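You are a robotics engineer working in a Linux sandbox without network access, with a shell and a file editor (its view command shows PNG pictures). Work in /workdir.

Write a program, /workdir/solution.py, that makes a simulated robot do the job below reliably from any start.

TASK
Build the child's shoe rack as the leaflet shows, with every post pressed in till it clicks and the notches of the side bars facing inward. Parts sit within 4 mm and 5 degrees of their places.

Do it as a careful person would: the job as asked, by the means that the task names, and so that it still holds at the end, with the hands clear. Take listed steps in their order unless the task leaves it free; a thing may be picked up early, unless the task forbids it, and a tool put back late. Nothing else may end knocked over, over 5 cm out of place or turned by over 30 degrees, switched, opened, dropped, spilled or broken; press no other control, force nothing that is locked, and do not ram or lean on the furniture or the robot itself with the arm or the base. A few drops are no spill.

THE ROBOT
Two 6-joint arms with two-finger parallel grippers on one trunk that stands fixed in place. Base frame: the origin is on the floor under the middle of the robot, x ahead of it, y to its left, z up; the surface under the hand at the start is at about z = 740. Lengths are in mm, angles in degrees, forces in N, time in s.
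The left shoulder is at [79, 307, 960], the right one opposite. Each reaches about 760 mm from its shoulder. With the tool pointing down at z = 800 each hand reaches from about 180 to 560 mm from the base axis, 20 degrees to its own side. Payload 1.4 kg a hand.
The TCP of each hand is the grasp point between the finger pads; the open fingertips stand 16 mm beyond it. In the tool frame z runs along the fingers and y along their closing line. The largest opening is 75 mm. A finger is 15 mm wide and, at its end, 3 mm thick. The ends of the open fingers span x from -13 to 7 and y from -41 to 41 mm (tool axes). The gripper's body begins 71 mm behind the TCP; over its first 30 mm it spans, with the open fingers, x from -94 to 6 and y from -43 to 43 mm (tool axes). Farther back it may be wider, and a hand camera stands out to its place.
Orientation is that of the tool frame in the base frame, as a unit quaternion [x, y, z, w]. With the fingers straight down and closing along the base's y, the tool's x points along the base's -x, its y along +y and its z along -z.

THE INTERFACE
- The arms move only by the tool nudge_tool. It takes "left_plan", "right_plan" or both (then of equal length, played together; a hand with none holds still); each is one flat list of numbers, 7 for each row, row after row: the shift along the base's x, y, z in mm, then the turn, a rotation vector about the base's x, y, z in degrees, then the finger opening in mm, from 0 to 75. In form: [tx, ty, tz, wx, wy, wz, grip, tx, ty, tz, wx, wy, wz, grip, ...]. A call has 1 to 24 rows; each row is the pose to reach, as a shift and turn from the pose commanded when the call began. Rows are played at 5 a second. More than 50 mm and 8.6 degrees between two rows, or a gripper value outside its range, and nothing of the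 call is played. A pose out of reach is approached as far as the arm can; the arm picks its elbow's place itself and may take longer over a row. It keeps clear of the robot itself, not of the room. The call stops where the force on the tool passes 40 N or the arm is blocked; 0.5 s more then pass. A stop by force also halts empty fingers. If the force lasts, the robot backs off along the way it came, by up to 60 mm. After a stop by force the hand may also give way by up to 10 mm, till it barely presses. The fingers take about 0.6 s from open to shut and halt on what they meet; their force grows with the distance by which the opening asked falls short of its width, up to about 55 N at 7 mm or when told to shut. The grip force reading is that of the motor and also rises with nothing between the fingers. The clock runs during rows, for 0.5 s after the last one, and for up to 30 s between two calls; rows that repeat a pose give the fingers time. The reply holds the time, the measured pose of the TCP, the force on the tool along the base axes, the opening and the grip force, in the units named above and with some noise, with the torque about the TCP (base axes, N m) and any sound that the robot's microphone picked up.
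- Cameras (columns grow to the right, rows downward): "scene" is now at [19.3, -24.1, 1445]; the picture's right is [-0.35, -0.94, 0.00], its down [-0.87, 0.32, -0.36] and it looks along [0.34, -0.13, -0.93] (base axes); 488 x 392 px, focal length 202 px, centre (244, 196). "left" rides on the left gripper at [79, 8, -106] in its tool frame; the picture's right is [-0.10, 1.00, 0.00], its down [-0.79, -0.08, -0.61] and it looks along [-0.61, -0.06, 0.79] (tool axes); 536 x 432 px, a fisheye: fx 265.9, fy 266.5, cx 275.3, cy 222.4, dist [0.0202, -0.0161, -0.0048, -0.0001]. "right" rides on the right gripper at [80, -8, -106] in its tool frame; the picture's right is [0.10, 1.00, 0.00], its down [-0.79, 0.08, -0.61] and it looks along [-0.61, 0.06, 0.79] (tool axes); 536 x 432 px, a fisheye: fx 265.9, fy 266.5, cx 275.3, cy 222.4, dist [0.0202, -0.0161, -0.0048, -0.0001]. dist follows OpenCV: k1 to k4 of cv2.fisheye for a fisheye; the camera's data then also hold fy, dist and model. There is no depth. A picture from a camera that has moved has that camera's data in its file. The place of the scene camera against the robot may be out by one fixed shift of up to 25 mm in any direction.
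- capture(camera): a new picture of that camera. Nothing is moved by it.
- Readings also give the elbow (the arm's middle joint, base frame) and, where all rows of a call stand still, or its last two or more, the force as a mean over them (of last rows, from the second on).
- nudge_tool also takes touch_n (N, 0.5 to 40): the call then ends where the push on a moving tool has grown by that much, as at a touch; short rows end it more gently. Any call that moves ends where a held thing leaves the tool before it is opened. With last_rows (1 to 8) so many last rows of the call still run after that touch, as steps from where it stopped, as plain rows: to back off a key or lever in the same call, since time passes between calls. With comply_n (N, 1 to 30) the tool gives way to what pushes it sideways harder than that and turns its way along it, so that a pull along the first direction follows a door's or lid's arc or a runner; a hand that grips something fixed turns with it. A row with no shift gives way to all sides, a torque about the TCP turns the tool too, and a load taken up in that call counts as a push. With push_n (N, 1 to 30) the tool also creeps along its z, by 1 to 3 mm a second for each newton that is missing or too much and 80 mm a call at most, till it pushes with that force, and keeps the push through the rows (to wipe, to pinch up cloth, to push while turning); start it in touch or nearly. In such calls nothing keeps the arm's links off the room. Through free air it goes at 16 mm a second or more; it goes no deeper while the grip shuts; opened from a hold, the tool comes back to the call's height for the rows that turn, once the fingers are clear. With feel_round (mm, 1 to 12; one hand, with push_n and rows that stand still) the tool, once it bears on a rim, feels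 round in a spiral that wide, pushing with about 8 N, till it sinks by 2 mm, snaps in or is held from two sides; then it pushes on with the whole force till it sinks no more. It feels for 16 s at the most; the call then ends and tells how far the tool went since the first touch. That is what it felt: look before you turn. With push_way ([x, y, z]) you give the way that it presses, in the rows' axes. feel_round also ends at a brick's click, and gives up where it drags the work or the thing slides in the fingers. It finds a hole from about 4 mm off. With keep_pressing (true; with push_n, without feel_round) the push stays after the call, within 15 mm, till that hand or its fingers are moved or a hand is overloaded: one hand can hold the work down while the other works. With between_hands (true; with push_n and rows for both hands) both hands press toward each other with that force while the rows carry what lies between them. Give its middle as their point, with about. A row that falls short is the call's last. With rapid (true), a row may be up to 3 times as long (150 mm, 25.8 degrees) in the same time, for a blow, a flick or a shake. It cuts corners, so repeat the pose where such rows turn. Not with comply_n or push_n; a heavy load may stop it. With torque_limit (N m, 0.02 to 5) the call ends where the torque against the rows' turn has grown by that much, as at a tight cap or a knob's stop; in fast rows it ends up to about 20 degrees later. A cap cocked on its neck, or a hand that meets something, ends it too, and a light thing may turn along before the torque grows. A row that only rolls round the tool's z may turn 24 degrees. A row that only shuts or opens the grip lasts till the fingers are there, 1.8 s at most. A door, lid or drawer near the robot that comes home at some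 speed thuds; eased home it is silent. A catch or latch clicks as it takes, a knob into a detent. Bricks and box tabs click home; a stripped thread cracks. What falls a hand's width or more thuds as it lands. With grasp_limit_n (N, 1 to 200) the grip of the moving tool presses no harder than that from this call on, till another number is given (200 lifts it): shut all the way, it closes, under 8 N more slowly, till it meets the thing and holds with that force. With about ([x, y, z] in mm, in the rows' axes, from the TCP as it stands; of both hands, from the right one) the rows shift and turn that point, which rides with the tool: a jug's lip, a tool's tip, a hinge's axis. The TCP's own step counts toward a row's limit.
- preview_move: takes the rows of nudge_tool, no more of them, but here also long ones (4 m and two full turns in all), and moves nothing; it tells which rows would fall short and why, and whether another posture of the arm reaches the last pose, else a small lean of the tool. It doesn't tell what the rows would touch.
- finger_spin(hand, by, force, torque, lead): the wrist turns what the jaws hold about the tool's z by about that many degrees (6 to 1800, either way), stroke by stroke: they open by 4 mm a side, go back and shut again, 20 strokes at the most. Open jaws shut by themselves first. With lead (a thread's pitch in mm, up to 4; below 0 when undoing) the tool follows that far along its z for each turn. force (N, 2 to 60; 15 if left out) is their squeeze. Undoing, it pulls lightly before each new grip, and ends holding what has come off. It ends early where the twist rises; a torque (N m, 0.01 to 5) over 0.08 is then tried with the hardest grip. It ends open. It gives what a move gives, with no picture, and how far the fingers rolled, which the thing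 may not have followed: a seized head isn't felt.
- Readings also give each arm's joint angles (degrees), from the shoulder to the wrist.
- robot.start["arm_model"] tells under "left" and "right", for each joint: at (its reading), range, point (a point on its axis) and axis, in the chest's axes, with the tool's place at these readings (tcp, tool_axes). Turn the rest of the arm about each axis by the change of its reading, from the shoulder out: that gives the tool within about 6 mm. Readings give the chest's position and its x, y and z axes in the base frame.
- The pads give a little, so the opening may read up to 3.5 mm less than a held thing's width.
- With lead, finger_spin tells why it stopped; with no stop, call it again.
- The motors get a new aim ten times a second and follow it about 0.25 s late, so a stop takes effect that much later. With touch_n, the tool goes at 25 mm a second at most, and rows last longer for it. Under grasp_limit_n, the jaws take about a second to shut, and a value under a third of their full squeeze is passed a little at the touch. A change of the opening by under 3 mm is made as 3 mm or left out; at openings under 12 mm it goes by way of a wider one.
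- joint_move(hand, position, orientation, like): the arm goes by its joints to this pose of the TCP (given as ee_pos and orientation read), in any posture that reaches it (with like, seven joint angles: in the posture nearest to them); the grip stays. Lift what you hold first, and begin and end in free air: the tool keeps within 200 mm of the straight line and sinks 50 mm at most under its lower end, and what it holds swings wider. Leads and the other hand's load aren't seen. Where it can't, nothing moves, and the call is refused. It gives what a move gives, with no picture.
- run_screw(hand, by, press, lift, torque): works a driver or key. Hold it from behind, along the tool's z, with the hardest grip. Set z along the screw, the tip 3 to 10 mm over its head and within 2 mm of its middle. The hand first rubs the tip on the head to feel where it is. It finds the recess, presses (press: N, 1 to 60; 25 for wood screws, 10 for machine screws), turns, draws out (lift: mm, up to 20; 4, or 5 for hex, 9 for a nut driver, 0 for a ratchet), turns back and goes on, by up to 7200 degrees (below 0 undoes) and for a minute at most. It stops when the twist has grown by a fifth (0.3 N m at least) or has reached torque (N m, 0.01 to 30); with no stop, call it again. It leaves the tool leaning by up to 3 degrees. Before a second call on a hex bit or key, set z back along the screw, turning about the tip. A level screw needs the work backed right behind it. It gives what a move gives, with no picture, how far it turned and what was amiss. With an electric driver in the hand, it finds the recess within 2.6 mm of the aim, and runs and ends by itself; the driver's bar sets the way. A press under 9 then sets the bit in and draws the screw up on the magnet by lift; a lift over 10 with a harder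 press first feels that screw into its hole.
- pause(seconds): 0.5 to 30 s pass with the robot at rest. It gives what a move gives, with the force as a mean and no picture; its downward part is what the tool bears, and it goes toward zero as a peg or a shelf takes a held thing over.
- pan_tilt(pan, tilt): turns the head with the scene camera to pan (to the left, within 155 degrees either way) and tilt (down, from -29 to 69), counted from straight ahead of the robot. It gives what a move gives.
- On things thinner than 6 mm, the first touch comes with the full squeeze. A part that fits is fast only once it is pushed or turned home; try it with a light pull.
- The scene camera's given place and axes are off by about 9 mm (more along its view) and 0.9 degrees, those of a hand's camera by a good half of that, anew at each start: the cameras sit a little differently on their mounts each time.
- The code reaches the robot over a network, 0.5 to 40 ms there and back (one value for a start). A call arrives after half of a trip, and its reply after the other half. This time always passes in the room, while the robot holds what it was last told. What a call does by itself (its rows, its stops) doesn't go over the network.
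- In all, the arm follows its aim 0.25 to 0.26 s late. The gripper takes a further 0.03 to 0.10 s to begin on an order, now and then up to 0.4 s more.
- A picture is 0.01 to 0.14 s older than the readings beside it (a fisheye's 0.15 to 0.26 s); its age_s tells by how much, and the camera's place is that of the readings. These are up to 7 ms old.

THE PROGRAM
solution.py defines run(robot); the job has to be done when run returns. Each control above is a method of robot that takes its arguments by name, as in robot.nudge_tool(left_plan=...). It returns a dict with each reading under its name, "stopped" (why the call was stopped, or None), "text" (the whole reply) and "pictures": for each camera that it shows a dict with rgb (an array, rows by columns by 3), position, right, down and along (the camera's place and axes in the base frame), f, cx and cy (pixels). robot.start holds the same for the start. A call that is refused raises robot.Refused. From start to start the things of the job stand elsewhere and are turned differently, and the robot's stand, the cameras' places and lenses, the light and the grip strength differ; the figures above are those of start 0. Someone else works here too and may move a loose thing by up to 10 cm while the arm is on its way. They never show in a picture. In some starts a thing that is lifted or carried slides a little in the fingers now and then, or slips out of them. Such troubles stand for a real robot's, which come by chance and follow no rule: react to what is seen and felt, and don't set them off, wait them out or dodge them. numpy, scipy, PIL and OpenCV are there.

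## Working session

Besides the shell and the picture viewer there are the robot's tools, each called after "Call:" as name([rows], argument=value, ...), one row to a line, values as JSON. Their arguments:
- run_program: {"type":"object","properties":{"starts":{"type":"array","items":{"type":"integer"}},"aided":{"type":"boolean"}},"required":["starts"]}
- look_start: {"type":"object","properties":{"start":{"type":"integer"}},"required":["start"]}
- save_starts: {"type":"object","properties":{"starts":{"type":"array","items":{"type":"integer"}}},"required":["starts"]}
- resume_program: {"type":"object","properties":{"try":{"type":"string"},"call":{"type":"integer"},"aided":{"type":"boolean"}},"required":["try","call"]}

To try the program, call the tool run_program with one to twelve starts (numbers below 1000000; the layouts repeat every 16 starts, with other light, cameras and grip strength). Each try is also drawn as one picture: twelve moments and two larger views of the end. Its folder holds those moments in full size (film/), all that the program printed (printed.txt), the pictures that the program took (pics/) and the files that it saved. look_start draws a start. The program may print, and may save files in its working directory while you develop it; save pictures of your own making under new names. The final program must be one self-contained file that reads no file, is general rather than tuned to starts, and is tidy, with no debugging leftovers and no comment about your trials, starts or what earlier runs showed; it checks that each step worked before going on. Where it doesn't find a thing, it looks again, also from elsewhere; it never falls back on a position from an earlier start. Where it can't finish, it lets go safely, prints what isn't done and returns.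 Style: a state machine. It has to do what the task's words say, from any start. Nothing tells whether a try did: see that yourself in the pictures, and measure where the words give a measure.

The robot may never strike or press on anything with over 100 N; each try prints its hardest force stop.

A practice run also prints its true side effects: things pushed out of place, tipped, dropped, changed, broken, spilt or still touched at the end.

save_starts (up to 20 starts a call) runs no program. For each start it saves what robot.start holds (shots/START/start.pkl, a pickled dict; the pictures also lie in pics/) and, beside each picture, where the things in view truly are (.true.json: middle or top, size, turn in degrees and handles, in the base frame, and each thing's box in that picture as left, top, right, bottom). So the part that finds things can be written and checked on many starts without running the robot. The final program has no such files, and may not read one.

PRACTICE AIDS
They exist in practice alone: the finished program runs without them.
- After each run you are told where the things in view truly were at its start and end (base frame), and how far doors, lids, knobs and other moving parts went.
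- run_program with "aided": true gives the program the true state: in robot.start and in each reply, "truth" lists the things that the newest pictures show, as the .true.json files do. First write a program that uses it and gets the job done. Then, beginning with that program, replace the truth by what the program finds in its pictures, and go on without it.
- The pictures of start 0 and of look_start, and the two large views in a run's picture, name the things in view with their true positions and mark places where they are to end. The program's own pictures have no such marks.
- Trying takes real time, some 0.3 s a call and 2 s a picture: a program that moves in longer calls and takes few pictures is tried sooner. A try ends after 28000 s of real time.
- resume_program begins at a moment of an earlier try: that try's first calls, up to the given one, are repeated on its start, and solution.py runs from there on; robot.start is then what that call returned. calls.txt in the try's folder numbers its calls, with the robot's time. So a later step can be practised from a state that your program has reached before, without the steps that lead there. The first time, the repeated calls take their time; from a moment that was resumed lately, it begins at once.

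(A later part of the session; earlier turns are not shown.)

```bash
cd /workdir && cat > dev/x.py <<'E'
from ed import sub
sub('src/b_shapes.py', '''BARS = (MIDDLE_BAR, TOP_BAR)
''', '''BARS = (MIDDLE_BAR, TOP_BAR)
FLIPS = [np.eye(4), turn("z", 180), at(0, 0, 42.1) @ turn("y", 180), at(0, 0, 42.1) @ turn("x", 180)]
''')
sub('src/c_belief.py', '''        self.side = 0.0
''', '''        self.odds = np.zeros(len(FLIPS))
''', ('    def turn_round(self, thing):', '    def lose('), '''    def weigh_flips(self, bar, evidence):
        """Adds to what speaks for each way in which a bar may be turned over, and takes the likeliest."""
        best = np.argmax(bar.odds + evidence)
        bar.odds, bar.pose = (bar.odds + evidence)[np.arange(len(FLIPS)) ^ best], bar.pose @ FLIPS[best]
        self.derive(bar, adjoint(FLIPS[best]) @ np.eye(self.size)[bar.slot], spread([0, 0, best // 2], 0))

''', 'thing.built, thing.side, thing.misses = False, 0.0, 0', 'thing.built, thing.misses = False, 0')
sub('src/h_job.py', 'seat.part, part.built, part.side = part, True, 9', 'seat.part, part.built, part.odds = part, True, np.array([9.0, 0, 0, 0])')
sub('src/d_sight.py', '''not thing.built and abs(thing.side) < 2:
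                self.tell_side(view, thing, fit.pose)''', '''thing.odds[0] < thing.odds[1:].max() + 2:
                self.tell_flip(view, thing, fit.pose)''',
('    def tell_side(', '    def vote_on_rail('), '''    def tell_flip(self, view, bar, X):
        """Weighs where a bar's notches are, by which way round its faces best explain the shading on the side in view."""
        across, along = np.mgrid[-8:8.1:1, -52:52.1:1.3].reshape(2, -1)
        x, _, z = inv(X)[:3, 3] - 21 * UP
        x, z = (across, 11.5 * np.sign(z)) if abs(z) > abs(x) / 2 else (8 * np.sign(x), 1.4 * across)
        P = apply(X, np.stack(np.broadcast_arrays(x, along, 21 + z), -1))
        P = P[view.shows(P)]
        P = P[self.unhidden(P, P, None, *self.surroundings(view.name, [bar]))]
        if len(P) < 500:
            return
        shade, left_over = np.log(sample(view.rgb, view.pixels(P)[None])[0].max(1) + 20), []
        for T in X @ np.array(FLIPS):
            eye, rays = inv(T)[:3, 3], unit(P) @ T[:3, :3]
            hit = eye + rays * np.minimum(bar.kind.shape.cast(eye, rays), 1e4)[:, None]
            face = np.select([norm(hit) > 200, np.abs(hit[:, 2] - 21.05) > 12.6, np.abs(hit[:, 0]) > 9.1,
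                              np.abs(hit[:, 2] - 19) < 0.1, np.abs(hit[:, 0] + 6) < 0.1], range(5), 5)
            means = np.bincount(face, shade) / np.maximum(np.bincount(face), 1)
            left_over.append(np.log(np.mean((shade - means[face]) ** 2) + 0.001) + 0.7 * np.mean(face > 2))
        self.belief.weigh_flips(bar, -np.array(left_over) * len(P) / len(along))

''',
'''                thing.side = 0.0
''', '''                may_be_inverted = kind is MIDDLE_BAR and (thing.searches or T[2, 2] < 0.7)
                thing.odds = np.array([9.0, 9, 0, 0]) * (not may_be_inverted)
''',
'''        """Which points are in plain view, with nothing of like colour behind the points beside them."""
        rays, far''', '''        """Which points are in plain view, with nothing of like colour behind the points beside them.

        But what lies on the shelf stands out by the shadow that it casts.
        """
        rays, far''',
'''                if colour == "black":
''', '''                if kind is SHELF:
                    alike &= np.any(np.abs(eye + turned_rays[near] * far[near, None] - 41 * UP) > [145, 75, 23], 1)
                if colour == "black":
''',
'''            if view.shows(points).any() and (thing.kind not in BARS or kind.colour in (thing.kind.colour, "wood")):
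                view.cover(mask, points, 2)
''', '''            shows_on = thing.kind in BARS and (kind is SHELF and thing.searches or kind.colour not in (thing.kind.colour, "wood"))
            if view.shows(points).any() and not shows_on:
                view.cover(mask, points, 2)
''',
'''        values = np.clip(values - np.median(values[usable]), -0.2, 0.8) * usable.astype(np.float32)
''', '''        slats = np.zeros_like(usable)
        if kind is MIDDLE_BAR:
            X = inv(self.belief.camera(view.name)) @ self.belief.shelf.pose
            slats[usable] = np.isfinite(SHELF.shape.cast(inv(X)[:3, 3], unit(P[usable]) @ X[:3, :3]))
        for ground in filter(np.any, (usable & ~slats, slats)):
            values[ground] -= np.median(values[ground])
        values = np.clip(values, -0.2, 0.8) * usable.astype(np.float32)
''')
sub('dev/snap.py', "    return U(open(path, 'rb')).load()", """    job = U(open(path, 'rb')).load()
    for t in getattr(getattr(job, 'belief', None), 'things', []):
        if not hasattr(t, 'odds'): t.odds = np.array([9 + t.side, 9, 0, 0])
    return job""")
E
(cd dev && python x.py) && cat > dev/t142.py <<'E'
from common import *
from t62 import replay
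run='33.213'; f=folder(run); ims=[]
for n in [number(a) for a in sorted(glob.glob(f+'/snaps/look*.pkl'),key=number) if number(a)>280][:22]:
    t0=time.time(); c0=Sight.candidates; C=[]
    def cand(s,*a): r=c0(s,*a); C.extend(r); return r
    Sight.candidates=cand; job,v,F=replay(run,n); Sight.candidates=c0; b=job.belief
    bar=[t for t in b.of(MIDDLE_BAR) if not t.built][0]
    print(n,'%.1fs'%(time.time()-t0),np.array(C).round().tolist()[:4],bar.pose is not None and (middle(MIDDLE_BAR,bar.pose).round(),bar.pose[:3,0].round(2),bar.pose[:3,2].round(2),bar.odds,F.get(bar) and round(F[bar].share,2)))
    if bar.pose is not None and len(ims)<4: ims.append(overlay(job.sight,v,[bar],1.5))
mont(ims,'/workdir/v/a.png',2,1)
E
python dev/t142.py
```

```text
284 1.1s [[312.0, -192.0, 165.0], [348.0, -200.0, 170.0], [356.0, -268.0, 90.0], [412.0, -204.0, 0.0]] False
288 1.1s [[296.0, -184.0, 165.0], [356.0, -264.0, 90.0], [384.0, -208.0, 160.0], [368.0, -164.0, 75.0]] False
292 1.0s [[316.0, -184.0, 165.0], [412.0, -200.0, 0.0], [360.0, -264.0, 90.0], [368.0, -160.0, 75.0]] False
296 1.0s [[296.0, -192.0, 170.0], [356.0, -268.0, 90.0], [412.0, -204.0, 0.0], [368.0, -160.0, 75.0]] (array([ 330., -157.,  783.]), array([-0.95,  0.3 , -0.13]), array([ 0.09, -0.12, -0.99]), array([4.16, 4.16, 3.99, 3.99]), np.float64(0.62))
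300 1.3s [[296.0, -188.0, 165.0], [348.0, -200.0, 170.0], [356.0, -268.0, 90.0], [380.0, -208.0, 170.0]] False
304 1.0s [[312.0, -188.0, 165.0], [352.0, -200.0, 165.0], [408.0, -204.0, 0.0], [372.0, -256.0, 100.0]] False
308 0.9s [[412.0, -204.0, 0.0], [384.0, -200.0, 0.0], [348.0, -200.0, 170.0], [312.0, -192.0, 165.0]] False
312 1.0s [[312.0, -196.0, 165.0], [352.0, -204.0, 165.0], [404.0, -228.0, 150.0], [372.0, -260.0, 100.0]] False
317 1.1s [[372.0, -156.0, 75.0], [360.0, -260.0, 90.0], [296.0, -176.0, 160.0], [320.0, -184.0, 165.0]] False
321 0.5s [] False
325 0.6s [[320.0, -180.0, 165.0]] False
329 0.7s [[264.0, -136.0, 25.0], [296.0, -152.0, 0.0]] False
333 0.5s [[300.0, -184.0, 0.0]] False
337 1.3s [[360.0, -252.0, 90.0], [328.0, -184.0, 160.0], [296.0, -172.0, 160.0], [420.0, -196.0, 0.0]] False
341 1.2s [[356.0, -264.0, 90.0], [320.0, -188.0, 165.0], [296.0, -180.0, 160.0], [368.0, -168.0, 75.0]] (array([ 354., -105.,  765.]), array([-0.95,  0.29,  0.14]), array([-0.17, -0.11, -0.98]), array([5.14, 5.14, 4.93, 5.06]), np.float64(0.68))
345 1.0s [[324.0, -176.0, 160.0], [300.0, -168.0, 160.0], [288.0, -88.0, 75.0], [252.0, -96.0, 75.0]] False
349 0.4s [] False
353 1.6s [[356.0, -268.0, 90.0], [328.0, -196.0, 170.0], [288.0, -188.0, 165.0], [384.0, -204.0, 0.0]] (array([ 353., -129.,  779.]), array([-0.93,  0.25,  0.26]), array([-0.3 , -0.16, -0.94]), array([4.49, 4.49, 4.26, 4.3 ]), np.float64(0.69))
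357 1.3s [[320.0, -172.0, 155.0], [352.0, -188.0, 155.0], [284.0, -96.0, 70.0], [340.0, -240.0, 85.0]] False
361 0.8s [[304.0, -176.0, 160.0], [352.0, -144.0, 100.0], [412.0, -200.0, 0.0], [368.0, -260.0, 95.0]] False
365 1.0s [[312.0, -184.0, 165.0], [400.0, -228.0, 145.0], [352.0, -196.0, 160.0], [328.0, -244.0, 55.0]] False
369 0.4s [] False
```

```bash
cd /workdir && cat > dev/t143.py <<'E'
from common import *
from t62 import replay
run='33.213'; ims=[]
for n in (284,288,292,296):
    l0,f0=Sight.locate,Sight.fit; R=[]
    def locate(s,view,thing,*p):
        rows=[]
        def fit(s,*a,**k): r=f0(s,*a,**k); rows.append((r,a[2])); return r
        Sight.fit=fit; r=l0(s,view,thing,*p); Sight.fit=f0; R.append((p,rows)); return r
    Sight.locate=locate; job,v,F=replay(run,n); Sight.locate=l0; b=job.belief; C=b.camera(v.name)
    bar=[t for t in b.of(MIDDLE_BAR) if not t.built][0]
    for p,rows in R[:2]:
        print(n,np.array(p),' | '.join('%.2f/%d %s'%(r.share,r.count,middle(MIDDLE_BAR,C@r.pose).round()) if r else '-' for r,_ in rows))
    if n in(284,292):
      for r,X in R[0][1][1::2]:
        bar.pose=C@r.pose; im=overlay(job.sight,v,[bar],3); u=(v.pixels(middle(MIDDLE_BAR,r.pose))*3).astype(int); im=cv2.copyMakeBorder(im,*[250]*4,0); ims.append(im[u[1]:u[1]+500,u[0]:u[0]+500])
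mont(ims,'/workdir/v/a.png',3,1)
E
python dev/t143.py
```

```text
284 [ 312.36 -192.    165.  ] 0.25/150 [ 296. -176.  760.] | 0.24/154 [ 296. -178.  764.] | 0.53/143 [ 302. -188.  753.] | 0.58/219 [ 297. -186.  769.] | 0.58/142 [ 303. -186.  753.] | 0.64/171 [ 298. -185.  767.]
284 [ 348.36 -200.    170.  ] 0.15/137 [ 340. -205.  760.] | 0.18/148 [ 346. -206.  778.] | 0.53/142 [ 303. -188.  752.] | 0.19/164 [ 355. -198.  763.] | 0.58/142 [ 303. -186.  752.] | 0.53/155 [ 321. -190.  756.]
288 [ 296.36 -184.    165.  ] 0.22/116 [ 300. -180.  760.] | 0.41/132 [ 297. -185.  766.] | 0.59/111 [ 299. -184.  753.] | 0.57/159 [ 297. -186.  770.] | 0.67/113 [ 299. -183.  753.] | 0.66/151 [ 298. -184.  768.]
288 [ 356.36 -264.     90.  ] 0.19/101 [ 364. -269.  760.] | 0.26/126 [ 334. -219.  777.] | 0.20/97 [ 362. -265.  752.] | 0.21/106 [ 362. -266.  770.] | 0.18/105 [ 366. -264.  753.] | 0.19/105 [ 362. -267.  771.]
292 [ 316.36 -184.    165.  ] 0.27/128 [ 295. -177.  760.] | 0.36/132 [ 298. -181.  759.] | 0.59/100 [ 305. -182.  753.] | 0.58/133 [ 297. -187.  768.] | 0.64/105 [ 306. -179.  753.] | 0.73/121 [ 298. -184.  767.]
292 [ 412.36 -200.      0.  ] 0.16/126 [ 398. -193.  760.] | 0.16/134 [ 396. -195.  766.] | 0.14/137 [ 395. -191.  752.] | 0.20/148 [ 392. -198.  768.] | 0.16/137 [ 400. -193.  752.] | 0.20/151 [ 392. -199.  767.]
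296 [ 296.36 -192.    170.  ] 0.52/46 [ 276. -187.  760.] | 0.66/70 [ 290. -182.  779.] | 0.80/75 [ 301. -189.  752.] | 0.73/92 [ 297. -187.  770.] | 0.89/81 [ 301. -187.  753.] | 0.90/79 [ 299. -185.  765.]
296 [ 356.36 -268.     90.  ] 0.22/125 [ 367. -268.  760.] | 0.20/126 [ 363. -270.  781.] | 0.17/112 [ 364. -271.  752.] | 0.15/121 [ 362. -269.  769.] | 0.18/114 [ 367. -269.  752.] | 0.15/120 [ 363. -269.  770.]
```

View /workdir/v/a.png

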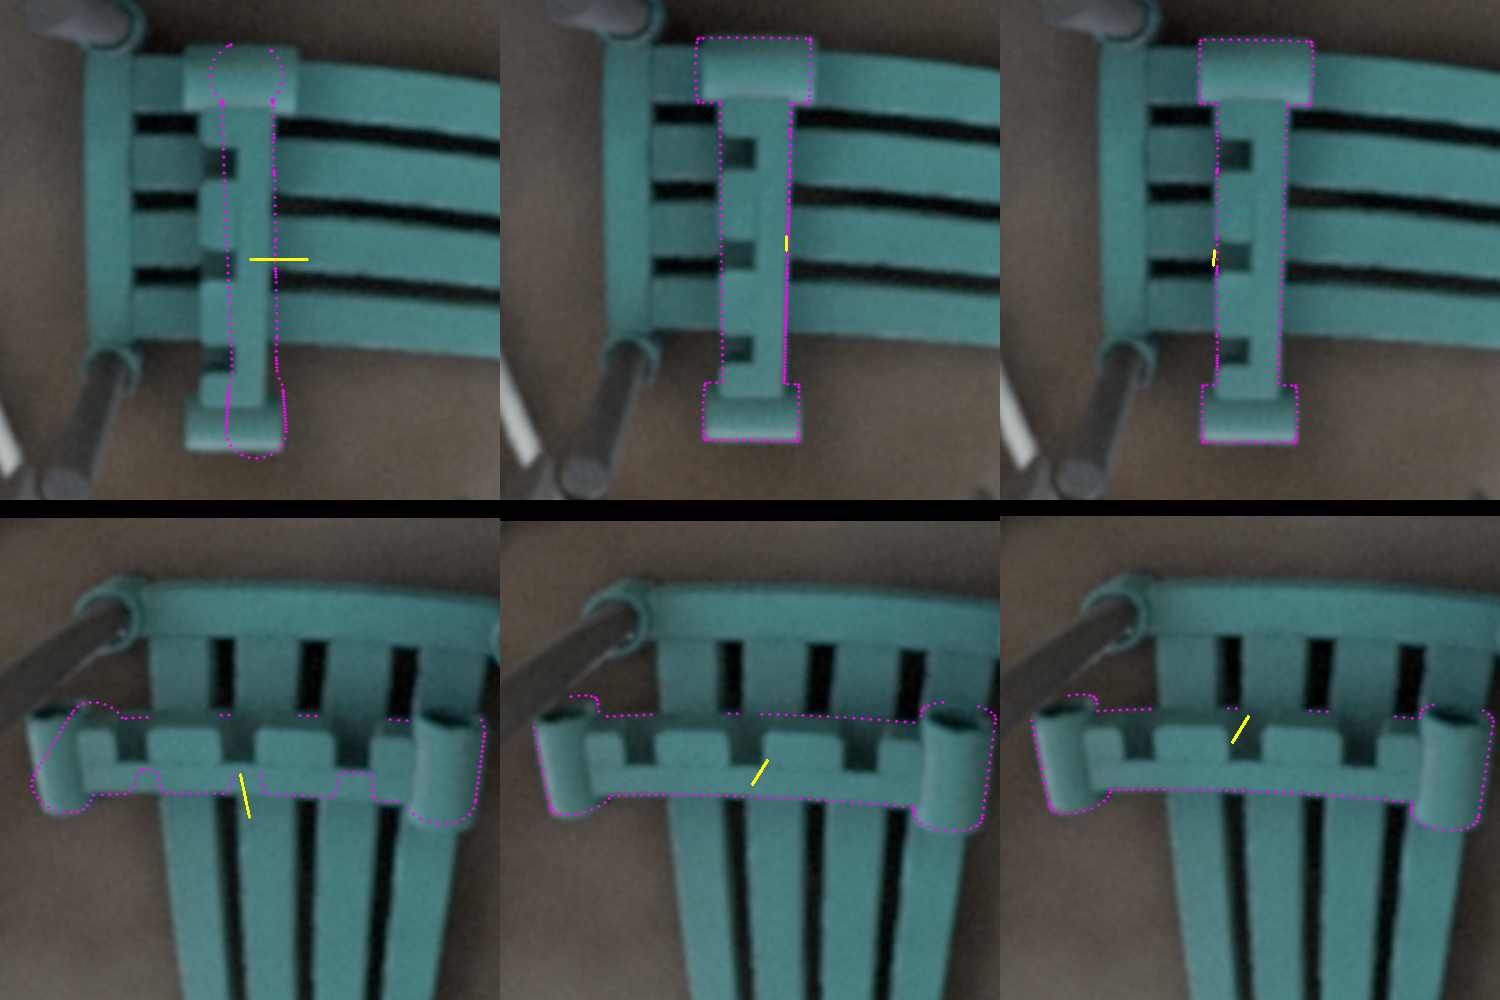

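```bash
cd /workdir && cat > dev/x.py <<'E'
from ed import sub
sub('src/d_sight.py', '''    @staticmethod
    def is_plausible(view, kind, X):''', '''    def is_plausible(self, view, kind, X):''',
('''            red, green, _ = np.log(sample(view.rgb, view.pixels(apply(X, kind.balls[None''', '''        return view.shows(apply(X, kind.ends)).all()'''),
'''            P = apply(X, np.linspace(*kind.ends, 60))
            clear = ~self.before_shelf(view, P) | (kind is TOP_BAR)
            red, green, _ = np.log(sample(view.rgb, view.pixels(P[None]))[0, clear] + 10).T
            has_hue = (green - red if kind.colour == "teal" else red - green - 0.12) > 0.2
            if clear.sum() < 8 or has_hue.mean() < (0.35 if clear.all() else 0.7):
                return False
''',
'''        slats = np.zeros_like(usable)
        if kind is MIDDLE_BAR:
            X = inv(self.belief.camera(view.name)) @ self.belief.shelf.pose
            slats[usable] = np.isfinite(SHELF.shape.cast(inv(X)[:3, 3], unit(P[usable]) @ X[:3, :3]))
''', '''        slats = np.zeros_like(usable)
        if kind is MIDDLE_BAR:
            slats[usable] = self.before_shelf(view, P[usable])
''',
'''    def candidates(self, view, thing, depths):''', '''    def before_shelf(self, view, P):
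        """Which points have the shelf behind them."""
        X = inv(self.belief.shelf.pose) @ self.belief.camera(view.name)
        return np.isfinite(SHELF.shape.cast(X[:3, 3], unit(P) @ X[:3, :3].T))

    def candidates(self, view, thing, depths):''',
'''            least = 0.65 if kind.width else self.least_share(missing[0])
''', '''            least = 0.65 - 0.05 * min(missing[0].searches, 3) * (kind in BARS) if kind.width else self.least_share(missing[0])
''')
E
(cd dev && python x.py) && python dev/t142.py | cut -c1-4,10-400 | sed -e 's/\[\[.*\]\] //' -e 's/array//g'
```

```text
284 False
288 False
292 (([ 298., -184.,  767.]), ([0.02, 0.03, 1.  ]), ([-0.28, -0.96,  0.04]), ([3.56, 3.22, 3.06, 3.06]), np.float64(0.74))
296 False
300 (([ 298., -184.,  769.]), ([ 0.02, -0.04,  1.  ]), ([-0.26, -0.96, -0.04]), ([3.94, 2.62, 2.62, 2.6 ]), np.float64(0.63))
304 False
308 False
312 (([ 297., -186.,  768.]), ([-0.02,  0.03, -1.  ]), ([0.27, 0.96, 0.03]), ([4.76, 4.35, 4.72, 4.72]), np.float64(0.67))
317 (([ 298., -183.,  766.]), ([0.06, 0.04, 1.  ]), ([-0.26, -0.96,  0.05]), ([2.53, 2.51, 2.2 , 2.2 ]), np.float64(0.72))
321 [] False
325 False
329 False
333 False
337 (([ 298., -183.,  767.]), ([0.05, 0.02, 1.  ]), ([-0.26, -0.97,  0.03]), ([2.63, 2.55, 2.4 , 2.4 ]), np.float64(0.71))
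341 False
345 (([ 297., -185.,  768.]), ([ 0.01, -0.04,  1.  ]), ([-0.29, -0.96, -0.04]), ([3.52, 3.38, 3.14, 3.14]), np.float64(0.69))
349 [] False
353 False
357 False
361 False
365 False
369 [] False
```

```bash
cd /workdir && cat > dev/x.py <<'E'
from ed import sub
sub('src/d_sight.py', '''    def edges(self, uv, normal, colour, reach):
        """How far out along each normal the colour ends, and whether it does so within reach."""''',
'''    def edges(self, uv, normal, colour, reach, faint):
        """How far out along each normal the colour ends, and whether it does so within reach; some edges may be faint."""''',
'(fall > 0.08)', '(fall > 0.08 - 0.05 * faint[:, None])',
'''            offset, found = view.edges(uv, normal, kind.colour, reach)
''', '''            faint = self.before_shelf(view, apply(X, points)) if kind is MIDDLE_BAR else np.zeros(len(uv))
            offset, found = view.edges(uv, normal, kind.colour, reach, faint)
''')
E
(cd dev && python x.py) && python dev/t142.py | cut -c1-4,10-400 | sed -e 's/\[\[.*\]\] //' -e 's/array//g'
```

```text
284 (([ 297., -184.,  766.]), ([-0.01,  0.02,  1.  ]), ([-0.27, -0.96,  0.01]), ([3.41, 2.42, 2.42, 2.25]), np.float64(0.89))
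288 (([ 298., -184.,  769.]), ([ 0.07, -0.01,  1.  ]), ([-0.26, -0.96,  0.01]), ([4.13, 2.58, 2.58, 2.44]), np.float64(0.91))
292 (([ 298., -184.,  768.]), ([0.02, 0.02, 1.  ]), ([-0.27, -0.96,  0.02]), ([3.64, 2.2 , 2.2 , 2.16]), np.float64(0.84))
296 False
300 (([ 298., -184.,  768.]), ([ 0.01, -0.02,  1.  ]), ([-0.26, -0.96, -0.02]), ([3.88, 2.65, 2.65, 2.59]), np.float64(0.77))
304 (([ 297., -184.,  768.]), ([ 0.03, -0.  ,  1.  ]), ([-0.27, -0.96,  0.01]), ([3.52, 2.31, 2.31, 2.14]), np.float64(0.8))
308 (([ 297., -186.,  768.]), ([-0.03,  0.02, -1.  ]), ([0.27, 0.96, 0.01]), ([4.72, 4.32, 4.69, 4.69]), np.float64(0.78))
312 (([ 297., -186.,  768.]), ([-0.02,  0.03, -1.  ]), ([0.27, 0.96, 0.02]), ([4.85, 4.44, 4.81, 4.81]), np.float64(0.79))
317 (([ 298., -184.,  767.]), ([0.07, 0.03, 1.  ]), ([-0.25, -0.97,  0.05]), ([2.63, 2.59, 2.27, 2.27]), np.float64(0.8))
321 [] False
325 False
329 False
333 False
337 (([ 298., -183.,  767.]), ([0.05, 0.02, 1.  ]), ([-0.25, -0.97,  0.03]), ([2.62, 2.55, 2.4 , 2.4 ]), np.float64(0.83))
341 (([ 299., -185.,  774.]), ([-0.04, -0.18,  0.98]), ([-0.27, -0.94, -0.19]), ([4.04, 2.68, 2.68, 2.53]), np.float64(0.72))
345 (([ 297., -185.,  769.]), ([ 0.  , -0.05,  1.  ]), ([-0.29, -0.96, -0.05]), ([3.58, 3.37, 3.23, 3.23]), np.float64(0.75))
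349 [] False
353 (([ 296., -183.,  763.]), ([ 0.08, -0.07,  0.99]), ([-0.27, -0.96, -0.05]), ([4.14, 3.12, 3.12, 3.03]), np.float64(0.75))
357 False
361 False
365 (([ 293., -182.,  769.]), ([-0.01, -0.  ,  1.  ]), ([-0.29, -0.96, -0.01]), ([3.05, 2.37, 2.37, 2.24]), np.float64(0.74))
369 [] False
```

```bash
cd /workdir && sed -n 1,222p src/f_arm.py
```

```text
# ---------------------------------------------------------------- driving an arm

class Arm:
    """One soft arm. Each joint stops short of its aim by a band of friction, and each call blurs the aim a little.

    A small Kalman filter keeps track of the aim's error (a twist), the bands' widths and their middles.
    """

    STIFFNESS = np.array([80, 80, 80, 10, 10, 10]) * 1000.0
    FRICTION = np.array([0.3, 0.45, 1.05, 1.3, 1.0, 0.75]) * DEG
    PLAY_TAKEN = np.array([0.15, 0.6, 0.5, 0.6, 0.5, 0.4]) * DEG
    LEAST_RUN = np.array([0.4, 0.8, 0.8, 1, 1, 1]) * DEG
    RUN_UP = 18.0

    def __init__(self, robot, hand, belief, arms):
        self.robot, self.hand, self.belief, self.arms = robot, hand, belief, arms
        self.kin = belief.kin[hand]
        self.friction, self.middle = self.FRICTION.copy(), np.zeros(6)
        self.P = np.diag(np.r_[np.zeros(6), 0.25 * self.FRICTION, 0.12 * self.FRICTION] ** 2)
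        self.sides, self.opening, self.clicks, self.creeping = np.ones(6), WIDE, 0, False
        self.read(robot.start)
        self.restart()
        belief.moved(hand, self.q, np.zeros(6), self.width)

    def read(self, reply):
        """Takes the joint angles, sharpened by the finer reading of the tool's pose."""
        q = np.array(reply[self.hand + "_joint angles"])[JOINTS] * DEG
        T = pose(Rotation.from_quat(reply[self.hand + "_orientation"]).as_matrix(), reply[self.hand + "_ee_pos"])
        weights = np.array([10, 10, 10, 1000, 1000, 1000.0])
        A = self.kin.jacobian(q, T[:3, 3]) * weights[:, None]
        miss = weights * between(self.kin.forward(q), T)
        self.q = q + np.linalg.solve(A.T @ A + np.eye(6) / (0.03 * DEG) ** 2, A.T @ miss)
        self.width = reply[self.hand + "_grip_width"]

    def take_clicks(self):
        clicks, self.clicks = self.clicks, 0
        return clicks

    def restart(self):
        """After a stop, and at the start, the arm aims at about where it is."""
        self.aim = self.q.copy()
        self.P[:6, :6] += spread(6, 1.5)

    # From the wanted readings to the aims.

    def band(self, q):
        return self.friction + np.eye(6)[1] * 0.085 * DEG * abs(self.kin.weight_torque(q)[1])

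    def bend(self, q, point, force):
        """How far the joints give when the tool exerts a force at a point."""
        return force @ self.kin.jacobian(q, point)[:3] / self.STIFFNESS

    def rest(self, q):
        """The aim that keeps the joints at q in the middle of their bands."""
        load = self.belief.held(self.hand)
        if not load:
            return q + self.middle
        return q + self.middle + self.bend(q, (self.kin.forward(q) @ load.pose)[:3, 3], load.kind.weight * UP)

    def aim_for(self, q, sides):
        return self.rest(q) + sides * self.band(q)

    def reading_for(self, q, sides):
        """The readings at which the joints truly stand at q."""
        if not np.isfinite(q).all():
            raise Trouble("a pose is out of reach")
        return q - self.belief.joint_error(self.hand, q, sides)

    def direction(self, start, end):
        """The side toward which each joint goes; one that hardly moves keeps its side."""
        return np.where(np.abs(end - start) > 0.12 * DEG, np.sign(end - start), self.sides)

    # Playing them.

    def play(self, aims, blur=None):
        """Moves through the aims. With blur, how exactly a joint ends at its band's edge, the filter learns from it."""
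        began, aims = self.q, np.clip(aims, *(self.kin.limits + [0.5 * DEG, -0.5 * DEG]).T)
        rows = [row for start, end in zip([self.aim, *aims], aims) for row in self.steps(start, end)]
        for i in range(0, len(rows), 24):
            self.send(rows[i:i + 24])
        if blur:
            self.learn(began, rows, blur)
        self.belief.moved(self.hand, self.q, self.lean(), self.width)

    def steps(self, start, end):
        """The fewest even steps from one aim to another that a row may take."""
        for count in itertools.count(int(np.abs(end - start).max() / DEG / 7) + 1):
            rows = np.linspace(start, end, count + 1)
            T = self.kin.forward(rows)
            turns = norm(logm(T[1:, :3, :3] @ np.swapaxes(T[:-1, :3, :3], 1, 2)))
            if norm(np.diff(T[:, :3, 3], axis=0)).max() < 40 and turns.max() < 7.5 * DEG:
                return rows[1:]

    def lean(self):
        return np.clip((self.aim - self.rest(self.q)) / self.PLAY_TAKEN, -1, 1)

    def send(self, rows):
        here = self.kin.forward(self.aim)
        plan = [np.r_[between(here, T) / [1, 1, 1, DEG, DEG, DEG], self.opening] for T in self.kin.forward(np.array(rows))]
        plan = {self.hand + "_plan": np.ravel(plan).tolist()}
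        try:
            if np.abs(np.array(rows) - self.aim).max() > 15 * DEG and "short" in self.robot.preview_move(**plan)["text"]:
                raise NoWay("the robot would not follow the way")
            reply = self.robot.nudge_tool(**plan)
        except self.robot.Refused as refusal:
            raise Trouble(f"a move was refused: {refusal}") from refusal
        short = re.search(r"out of reach[^\n]*?row (\d+)", reply["text"])
        self.aim, self.creeping = rows[int(short[1]) - 1 if short else -1], True
        self.P[:6, :6] += spread(10, 2.5) if short else spread(0.35, 0.08)
        self.heed(reply)
        if short:
            raise Trouble("a move fell short")

    def wait(self):
        """An arm goes on creeping for a moment after a move, and a picture is older than its readings."""
        if any(arm.creeping for arm in self.arms.values()):
            self.heed(self.robot.pause(seconds=0.5))
        for arm in self.arms.values():
            arm.creeping = False

    def heed(self, reply):
        self.clicks += sum(len(re.findall("snap|click", line)) for line in reply["text"].splitlines() if "heard" in line)
        for arm in self.arms.values():
            arm.read(reply)
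            if reply["stopped"]:
                arm.restart()
            self.belief.moved(arm.hand, arm.q, self.belief.lean[arm.hand], arm.width)
        if reply["stopped"]:
            raise Trouble(reply["stopped"])

    def learn(self, q, rows, blur):
        """Compares how far the joints lag behind their aim with what was expected."""
        band, offset, run = self.band(self.q), self.rest(self.q) - self.q, np.zeros(6)
        for aim in rows:
            step = np.clip(q, aim - offset - band, aim - offset + band) - q
            q, run = q + step, np.where(step * run < 0, 0, run) + step
        lag = self.aim - offset - self.q
        driven = (np.abs(run) > 0.25 * DEG) & ((self.aim - offset - q) * np.sign(run) > 0.9 * band)
        sides = np.where(driven, np.sign(run), np.sign(lag) * (np.abs(lag) > band))
        surprise = np.where(sides != 0, lag - sides * band, 0)
        T = self.kin.forward(self.q)
        J = self.kin.jacobian(self.q, T[:3, 3])
        J = np.linalg.inv(np.vstack([J[:3], T[:3, :3].T @ J[3:]]))
        if np.abs(surprise).max() > 1.5 * DEG:
            self.P[:6, :6] += spread(15, 4)
        H = np.hstack([-J, np.diag(sides), np.eye(6)])
        noise = J @ spread(0.45, 0.05) @ J.T + np.diag(np.where(sides != 0, blur * self.FRICTION, 10 * DEG) ** 2)
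        gain = self.P @ H.T @ np.linalg.inv(H @ self.P @ H.T + noise)
        step = gain @ surprise
        self.P -= gain @ H @ self.P
        self.P[6:, 6:] += np.diag(np.tile(0.015 * self.FRICTION, 2) ** 2)
        self.aim = self.aim + J @ step[:6]
        self.friction, self.middle = self.friction + step[6:12], self.middle + step[12:]

    # Kinds of move.

    def leg(self, start, goal):
        """Aims for a quick move from one true posture to another."""
        self.sides = self.direction(start, goal)
        first, last = (self.aim_for(self.reading_for(q, self.sides), self.sides) for q in (start, goal))
        return [first + 0.1 * (last - first), last, last]

    def legs(self, postures):
        postures = [self.belief.angles(self.hand), *postures]
        return [aim for start, goal in zip(postures, postures[1:]) for aim in self.leg(start, goal)]

    def travel(self, postures):
        aims = self.legs(postures)
        self.play(aims + aims[-1:], 0.3)

    def settle(self, T, way, vias=()):
        """Comes to rest exactly at T: each joint makes its last run from a known side, as for going on along the way."""
        goal, before = self.kin.inverse(np.array([T, shifted(T, -self.RUN_UP * way)]))
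        sides = self.direction(before, goal)
        lead = sides * np.maximum(np.abs(np.nan_to_num(goal - before)), self.LEAST_RUN)
        end = self.reading_for(goal, sides)
        aims = self.legs([*vias, goal - lead])[:-2]
        aims += [self.aim_for(end - lead, self.sides)] * 2
        self.sides = sides
        self.play(aims + [self.aim_for(end - k * lead, sides) for k in (2 / 3, 1 / 3, 0, 0, 0)], 0.08)

    def glide(self, T, way, length, step=8.0, blur=None):
        """Goes in a straight line along the way, for the given length, to T."""
        left = np.linspace(length, 0, int(length / step) + 2)
        postures = self.kin.inverse(np.array([shifted(T, -d * way) for d in left]))
        sides = self.sides = self.direction(postures[0], postures[-1])
        aims = []
        for q in postures[1:]:
            q = self.reading_for(q, sides)
            aims.append(np.where((q - self.q) * sides > 0.03 * DEG, self.aim_for(q, sides), self.aim_for(self.q, 0.6 * sides)))
        self.play(aims + aims[-1:], blur)

    def withdraw(self, way, length):
        """Backs off in a straight line, as far as the arm reaches; once more if it has stayed well short."""
        start, lengths = self.belief.tool(self.hand), np.linspace(0, length, 7)
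        reached = self.kin.margin(self.kin.inverse(np.array([shifted(start, d * way) for d in lengths])), 9) > 0
        length = lengths[np.cumprod(reached).sum() - 1] * reached[0]
        for _ in range(2):
            left = length - between(start, self.belief.tool(self.hand))[:3] @ way
            if left > 10:
                self.glide(shifted(start, length * way), way, left, 12, 0.3)

    def shove(self, T):
        """Makes for T, and leans on whatever holds the hand back."""
        first, last, _ = self.legs([self.kin.inverse(T)])
        self.play([*np.linspace(first, last, 4), last])

    def press(self, q, point, force):
        """Pushes straight down at a point, from the readings q at which the push is nil."""
        bend, band = self.bend(q, point, -force * UP), self.band(q)
        aim = q + self.middle + bend + np.clip(2 * bend / band, -1, 1) * band
        self.play([self.aim + k * (aim - self.aim) for k in (0.25, 0.5, 0.75, 1, 1, 1)])

    def relax(self, q):
        aim = q + self.middle
        self.play([self.aim + k * (aim - self.aim) for k in (1 / 3, 2 / 3, 1, 1)])

    def grip(self, opening):
        self.opening = opening
        self.play([self.aim] * 2)
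        if self.width < opening - 6:
            self.play([self.aim] * 4)
```

```bash
cd /workdir && cat > dev/x.py <<'E'
from ed import sub
sub('src/g_plan.py', '''    MIDDLE_BAR: BAR_GRASPS, TOP_BAR: BAR_GRASPS}
''', '''    MIDDLE_BAR: BAR_GRASPS, TOP_BAR: BAR_GRASPS}
BAR_MAKESHIFTS = [grasp for opening, rolls in ((32, (-20, -12, -6, 0, 6, 12, 20)), (39, (-102, -90, -78, 78, 90, 102)))
                  for grasp in bar_grasps(opening, itertools.product(range(-44, 34, 11), range(-20, 51, 14), rolls, [10], [4]))]
MAKESHIFTS = {
    POST: rod_grasps(29, itertools.product(range(-42, 43, 14), range(45, 130, 15), [11], [6])),
    RAIL: rod_grasps(25, itertools.product(range(-75, 76, 25), range(60, 130, 15), [11], [4])),
    MIDDLE_BAR: BAR_MAKESHIFTS, TOP_BAR: BAR_MAKESHIFTS}
''',
'''    SET_DOWN, CHEAP, SQUEEZE = 4.0, 4.5, 8.0
''', '''    SET_DOWN, CHEAP, DEAR = 4.0, 4.5, 12.0
''',
'''        self.random, self.shunned, self.whim = np.random.default_rng(2), [], 0.0
''', '''        self.random, self.shunned, self.whim, self.squeeze = np.random.default_rng(2), [], 0.0, 8.0
''',
'''    def shun(self, move, cost):''', '''    def venture(self, troubles):
        """The more has gone wrong, the more the choice is varied, and the less spare room a hand is given."""
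        self.whim, self.squeeze = 0.7 * min(troubles, 3) + 0.1 * troubles, np.clip(4 + 1.5 * troubles, 8, 15)

    def shun(self, move, cost):''',
'gap > -self.SQUEEZE', 'gap > -self.squeeze',
'yield 12 if len(spots)', 'yield self.DEAR if len(spots)',
'''        grasps = GRASPS[parts[0].kind]
        price =''', '''        grasps = GRASPS[parts[0].kind] + [grasp for part in parts for grasp in self.makeshifts(part)]
        price =''',
'''    def holds(self, part, purpose):
        """Each grasp of a part where it is, for each hand, with the move that takes it."""
        grasps = GRASPS[part.kind]
        for hand in HANDS:
            cost, T = self.options(hand, part, grasps, [part.pose], purpose)
            for g, grasp in enumerate(grasps):
                yield grasp, Move(cost[0, g] + grasp.cost, purpose, hand, part, part.pose, T[0, g], grasp.opening)

    def easiest(self, part, purpose):
        return min((move for _, move in self.holds(part, purpose)), key=lambda move: move.cost)
''', '''    def holds(self, part, grasps, purpose):
        """The grasps of a part where it is, for each hand, with the moves that take them; the cheapest first."""
        holds = []
        for hand in HANDS:
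            cost, T = self.options(hand, part, grasps, [part.pose], purpose)
            holds += [(grasp, Move(cost[0, g] + grasp.cost, purpose, hand, part, part.pose, T[0, g], grasp.opening))
                      for g, grasp in enumerate(grasps)]
        return sorted(holds, key=lambda hold: hold[1].cost)

    def easiest(self, part, purpose):
        return self.holds(part, GRASPS[part.kind], purpose)[0][1]

    def makeshifts(self, part):
        """For a part that lies in a tight place, the best of many more grasps than the usual ones."""
        if part.base and part.base.kind in STORES or self.easiest(part, "pick").cost < self.DEAR:
            return []
        return [grasp for grasp, move in self.holds(part, MAKESHIFTS[part.kind], "pick")[:8] if np.isfinite(move.cost)]
''',
'''            holds = sorted(self.holds(bar, "pick"), key=lambda hold: hold[1].cost)[:12]
''', '''            holds = self.holds(bar, grasps + self.makeshifts(bar), "pick")[:12]
''')
sub('src/h_job.py', '''        self.planner.whim = 0.7 * min(self.seat.troubles, 3) + 0.1 * self.seat.troubles
''', '''        self.planner.venture(self.seat.troubles)
''')
sub('src/d_sight.py', '0.05 * min(missing[0].searches, 3)', '0.05 * min(missing[0].searches, 2)')
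sub('dev/snap.py', "    return job", "    if hasattr(job, 'planner') and not hasattr(job.planner, 'squeeze'): job.planner.squeeze = 8\n    return job")
E
(cd dev && python x.py) && cat > dev/t144.py <<'E'
from common import *
for run,n in (('33.218',631),('32.208',720),('33.218',153),('33.218',236),('33.218',601)):
    f=folder(run); s=min(glob.glob(f+'/snaps/state*_choose.pkl'),key=lambda a:abs(number(a)-n)); job=snap(run,number(s),'choose'); b=job.belief; pl=job.planner; pl.shunned=[]
    for k in range(9):
        t0=time.time()
        for st in job.steps:
            for seat in st: seat.troubles=k
        try: r=job.choose(); m=job.move; print(run,n,k,r,job.seat.name,m.part.kind.name,m.hand,round(m.cost,1),m.tool[:3,3].round(),m.tool[:3,2],m.opening,job.room.clearances(m.hand,b.kin[m.hand].inverse(m.tool),m.opening,ignore=[m.part],alone=True),'%.1fs'%(time.time()-t0)); break
        except Trouble as t: print(run,k,t,'%.1fs'%(time.time()-t0))
E
python dev/t144.py
```

```text
33.218 631 0 pick left top bar top bar left 62.8 [484.  11. 770.] [-0.01 -0.37 -0.93] 32 [ 13.03  -6.27 346.13] 5.3s
32.208 720 0 pick left top bar top bar left 12.6 [212. 171. 768.] [-0.53 -0.38 -0.76] 32 [ 6.69 45.   10.24] 4.0s
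33.218 153 0 pick lower near right post post left 1.0 [461. 335. 846.] [ 0.49  0.09 -0.87] 36 [ 38.85  26.64 178.21] 12.8s
33.218 236 0 pick right middle bar middle bar left 35.4 [298. 353. 763.] [-0.26  0.02 -0.97] 44 [  4.78  36.28 101.08] 2.8s
33.218 601 0 pick left top bar top bar right 13.5 [524.  -7. 767.] [ 0.27  0.32 -0.91] 38 [  1.62  11.54 343.82] 4.8s
```

```bash
cd /workdir && cat > dev/x.py <<'E'
from ed import sub
sub('src/d_sight.py', '''    def candidates(self, view, thing, depths):
        """Places and headings on the table at which a blob of the thing's colour and size lies, the clearest first."""''',
'''    def candidates(self, view, thing, depths, level):
        """Places and headings at a level at which a blob of the thing's colour and size lies, the clearest first."""''',
'''self.from_above(view, 12 if kind.round else 24, xs, ys)''', '''self.from_above(view, level + (12 if kind.round else 24), xs, ys)''',
'''        return [(xs[i], ys[j], headings[which[i, j]]) for i, j in sorted(peaks, key=lambda p: -best[tuple(p)])[:8]]
''', '''        return [at(xs[i], ys[j], TABLE + level) @ turn("z", headings[which[i, j]])
                for i, j in sorted(peaks, key=lambda p: -best[tuple(p)])[:8]]
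''',
'''    def locate(self, view, thing, x, y, angle):''', '''    def locate(self, view, thing, flat):''',
'''        back, flat = inv(belief.camera(view.name)), at(x, y, TABLE) @ turn("z", angle)
''', '''        back, unsteady = inv(belief.camera(view.name)), spread([0, 0, 6], [6, 4, 0])
''',
'''        if kind.width and (frame := self.propped(thing, flat, inv(back)))[2, 3] > TABLE + 2:
            beds.append((frame, spread([0, 0, 6], [6, 4, 0])))
''', '''        if flat[2, 3] > TABLE:
            beds = [(flat, 2 * unsteady)] * bool(np.all(np.abs(apply(inv(belief.shelf.pose), flat[:3, 3])[:2]) < [165, 60]))
        elif kind.width and (frame := self.propped(thing, flat, inv(back)))[2, 3] > TABLE + 2:
            beds.append((frame, unsteady))
''',
'''            places = [place for place in self.candidates(view, missing[0], depths) if place[0] < deepest]
            finds = [self.locate(view, missing[0], *place) for place in places]
''', '''            may_lie_on_rails = kind is TOP_BAR and missing[0].searches and any(rail.built for rail in belief.of(RAIL))
            finds = [self.locate(view, missing[0], place) for level in ([0, RAIL_MIDDLE + 3] if may_lie_on_rails else [0])
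                     for place in self.candidates(view, missing[0], depths, level) if place[0, 3] < deepest]
''')
E
(cd dev && python x.py) && sed -i 's/C.extend(r)/C.extend([x[:2,3] for x in r])/' dev/t142.py && python dev/t142.py | head -3 && cat > dev/drop.py <<'E'
# practice only: lets parts fall on purpose, to exercise the recovery
DROP = {'armed': None, 'plan': None, 't0': time.time()}
_send, _pick, _recover, _choose = Arm.send, Job.pick, Job.recover, Job.choose
def pick(s):
    if DROP['plan'] is None:
        r = DROP['random'] = np.random.default_rng(int(abs(s.robot.start['left_ee_pos'][0] * 10 + s.robot.start['left_ee_pos'][1] * 1000)))
        side = lambda: r.choice(['left', 'right', 'right']); row = lambda: r.choice(['far', 'near'])
        plan = [(f'lower {row()} {side()} post', .35), (f'{side()} middle bar', .8), (f'lower {row()} rail', .2), (f'upper {row()} {side()} post', .4), (f'{side()} top bar', 1), (f'upper {row()} rail', .7)]
        DROP['plan'] = [n for n, p in plan if r.random() < p]; log('DROPS', DROP['plan'])
    if s.seat.name in DROP['plan'] and s.move.part.kind is s.seat.kind:
        r = DROP['random']; DROP['plan'].remove(s.seat.name); DROP['armed'] = ('lift', 5) if r.random() < .25 else ('carry', r.integers(6, 14))
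    return _pick(s)
def send(s, rows):
    part = s.belief.held(s.hand)
    if DROP['armed'] and part and s.opening == 0:
        how, k = DROP['armed']
        if how == 'lift' or len(rows) > 12:
            DROP['armed'] = None; _send(s, rows[:k]); s.belief.moved(s.hand, s.q, s.lean(), s.width); log('DROP', part.kind.name, how, s.belief.where(part)[:3, 3])
            print('dropped', part.kind.name, np.round(apply(inv(s.belief.shelf.pose), s.belief.where(part)[:3, 3])))
            s.opening = s.width + 12; _send(s, (rows[k:k + 2] + [s.aim])[:2] if len(rows) > k + 2 else [s.aim] * 2); s.opening = 0; _send(s, [s.aim] * 3)
            raise Trouble('dropped on purpose')
    _send(s, rows)
def choose(s):
    if time.time() - DROP['t0'] > 2150: print('time is up'); return None
    return _choose(s)
Arm.send, Job.pick, Job.choose = send, pick, choose
E
./mk.sh && (python dev/fake.py 0 10 > /tmp/f1.txt 2>&1 & python dev/fake.py 1 8 > /tmp/f2.txt 2>&1; wait); cut -c1-330 /tmp/f1.txt /tmp/f2.txt; awk 'length>130' src/*.py; ./mk.sh "" dev/drop.py
```

```text
284 1.0s [[312.0, -192.0], [348.0, -200.0], [356.0, -268.0], [412.0, -204.0]] (array([ 297., -184.,  766.]), array([-0.01,  0.02,  1.  ]), array([-0.27, -0.96,  0.01]), array([3.41, 2.42, 2.42, 2.25]), np.float64(0.89))
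288 1.1s [[296.0, -184.0], [356.0, -264.0], [384.0, -208.0], [368.0, -164.0]] (array([ 298., -184.,  769.]), array([ 0.07, -0.01,  1.  ]), array([-0.26, -0.96,  0.01]), array([4.13, 2.58, 2.58, 2.44]), np.float64(0.91))
292 1.0s [[316.0, -184.0], [412.0, -200.0], [360.0, -264.0], [368.0, -160.0]] (array([ 298., -184.,  768.]), array([0.02, 0.02, 1.  ]), array([-0.27, -0.96,  0.02]), array([3.64, 2.2 , 2.2 , 2.16]), np.float64(0.84))
The rack is built.
L10 43s calls 294 pics 98 rows 2607 worst (-2, 'pick', 'upper far left post', 'right') Mpl8 sl Ppl0 fl0 Ppr2 fr0 Ppl0 fl0 Ppl1 fl1 Mpr1 fr0 Mpr2 fr1 Rpr1 lr Rpr1 lr Rpr1 lr v11 v11 v11 v11 v11 v11 Tpl6 sl Tpr12 sr Ppl1 fl0 Ppl7 hl fr0 Ppl0 fl0 Ppl3 fl2 Tpr1 fr0 Tpl1 fl0 Rpr4 lr Rpr6 lr Rpr5 lr v11 v11 v11 v11 v11 v11
MB 479
The rack is built.
L8 71s calls 295 pics 97 rows 2614 worst (0, 'pick', 'right top bar', 'right') Tpl10 sl Ppl1 fl0 Ppl3 fl3 Ppl0 fl0 Ppl1 fl1 Mpl1 fl0 Mpl4 fl0 Rpr2 lr Rpr2 lr Rpr2 lr v11 v11 v11 v11 v11 v11 Ppl1 fl0 Ppl7 hl fr0 Ppl1 fl0 Ppl2 fl1 Tpl1 fl0 Tpl8 sl Tpr3 fr0 Rpr8 lr Rpr7 lr Rpr9 lr v11 v11 v11 v11 v11 v11
MB 567
```

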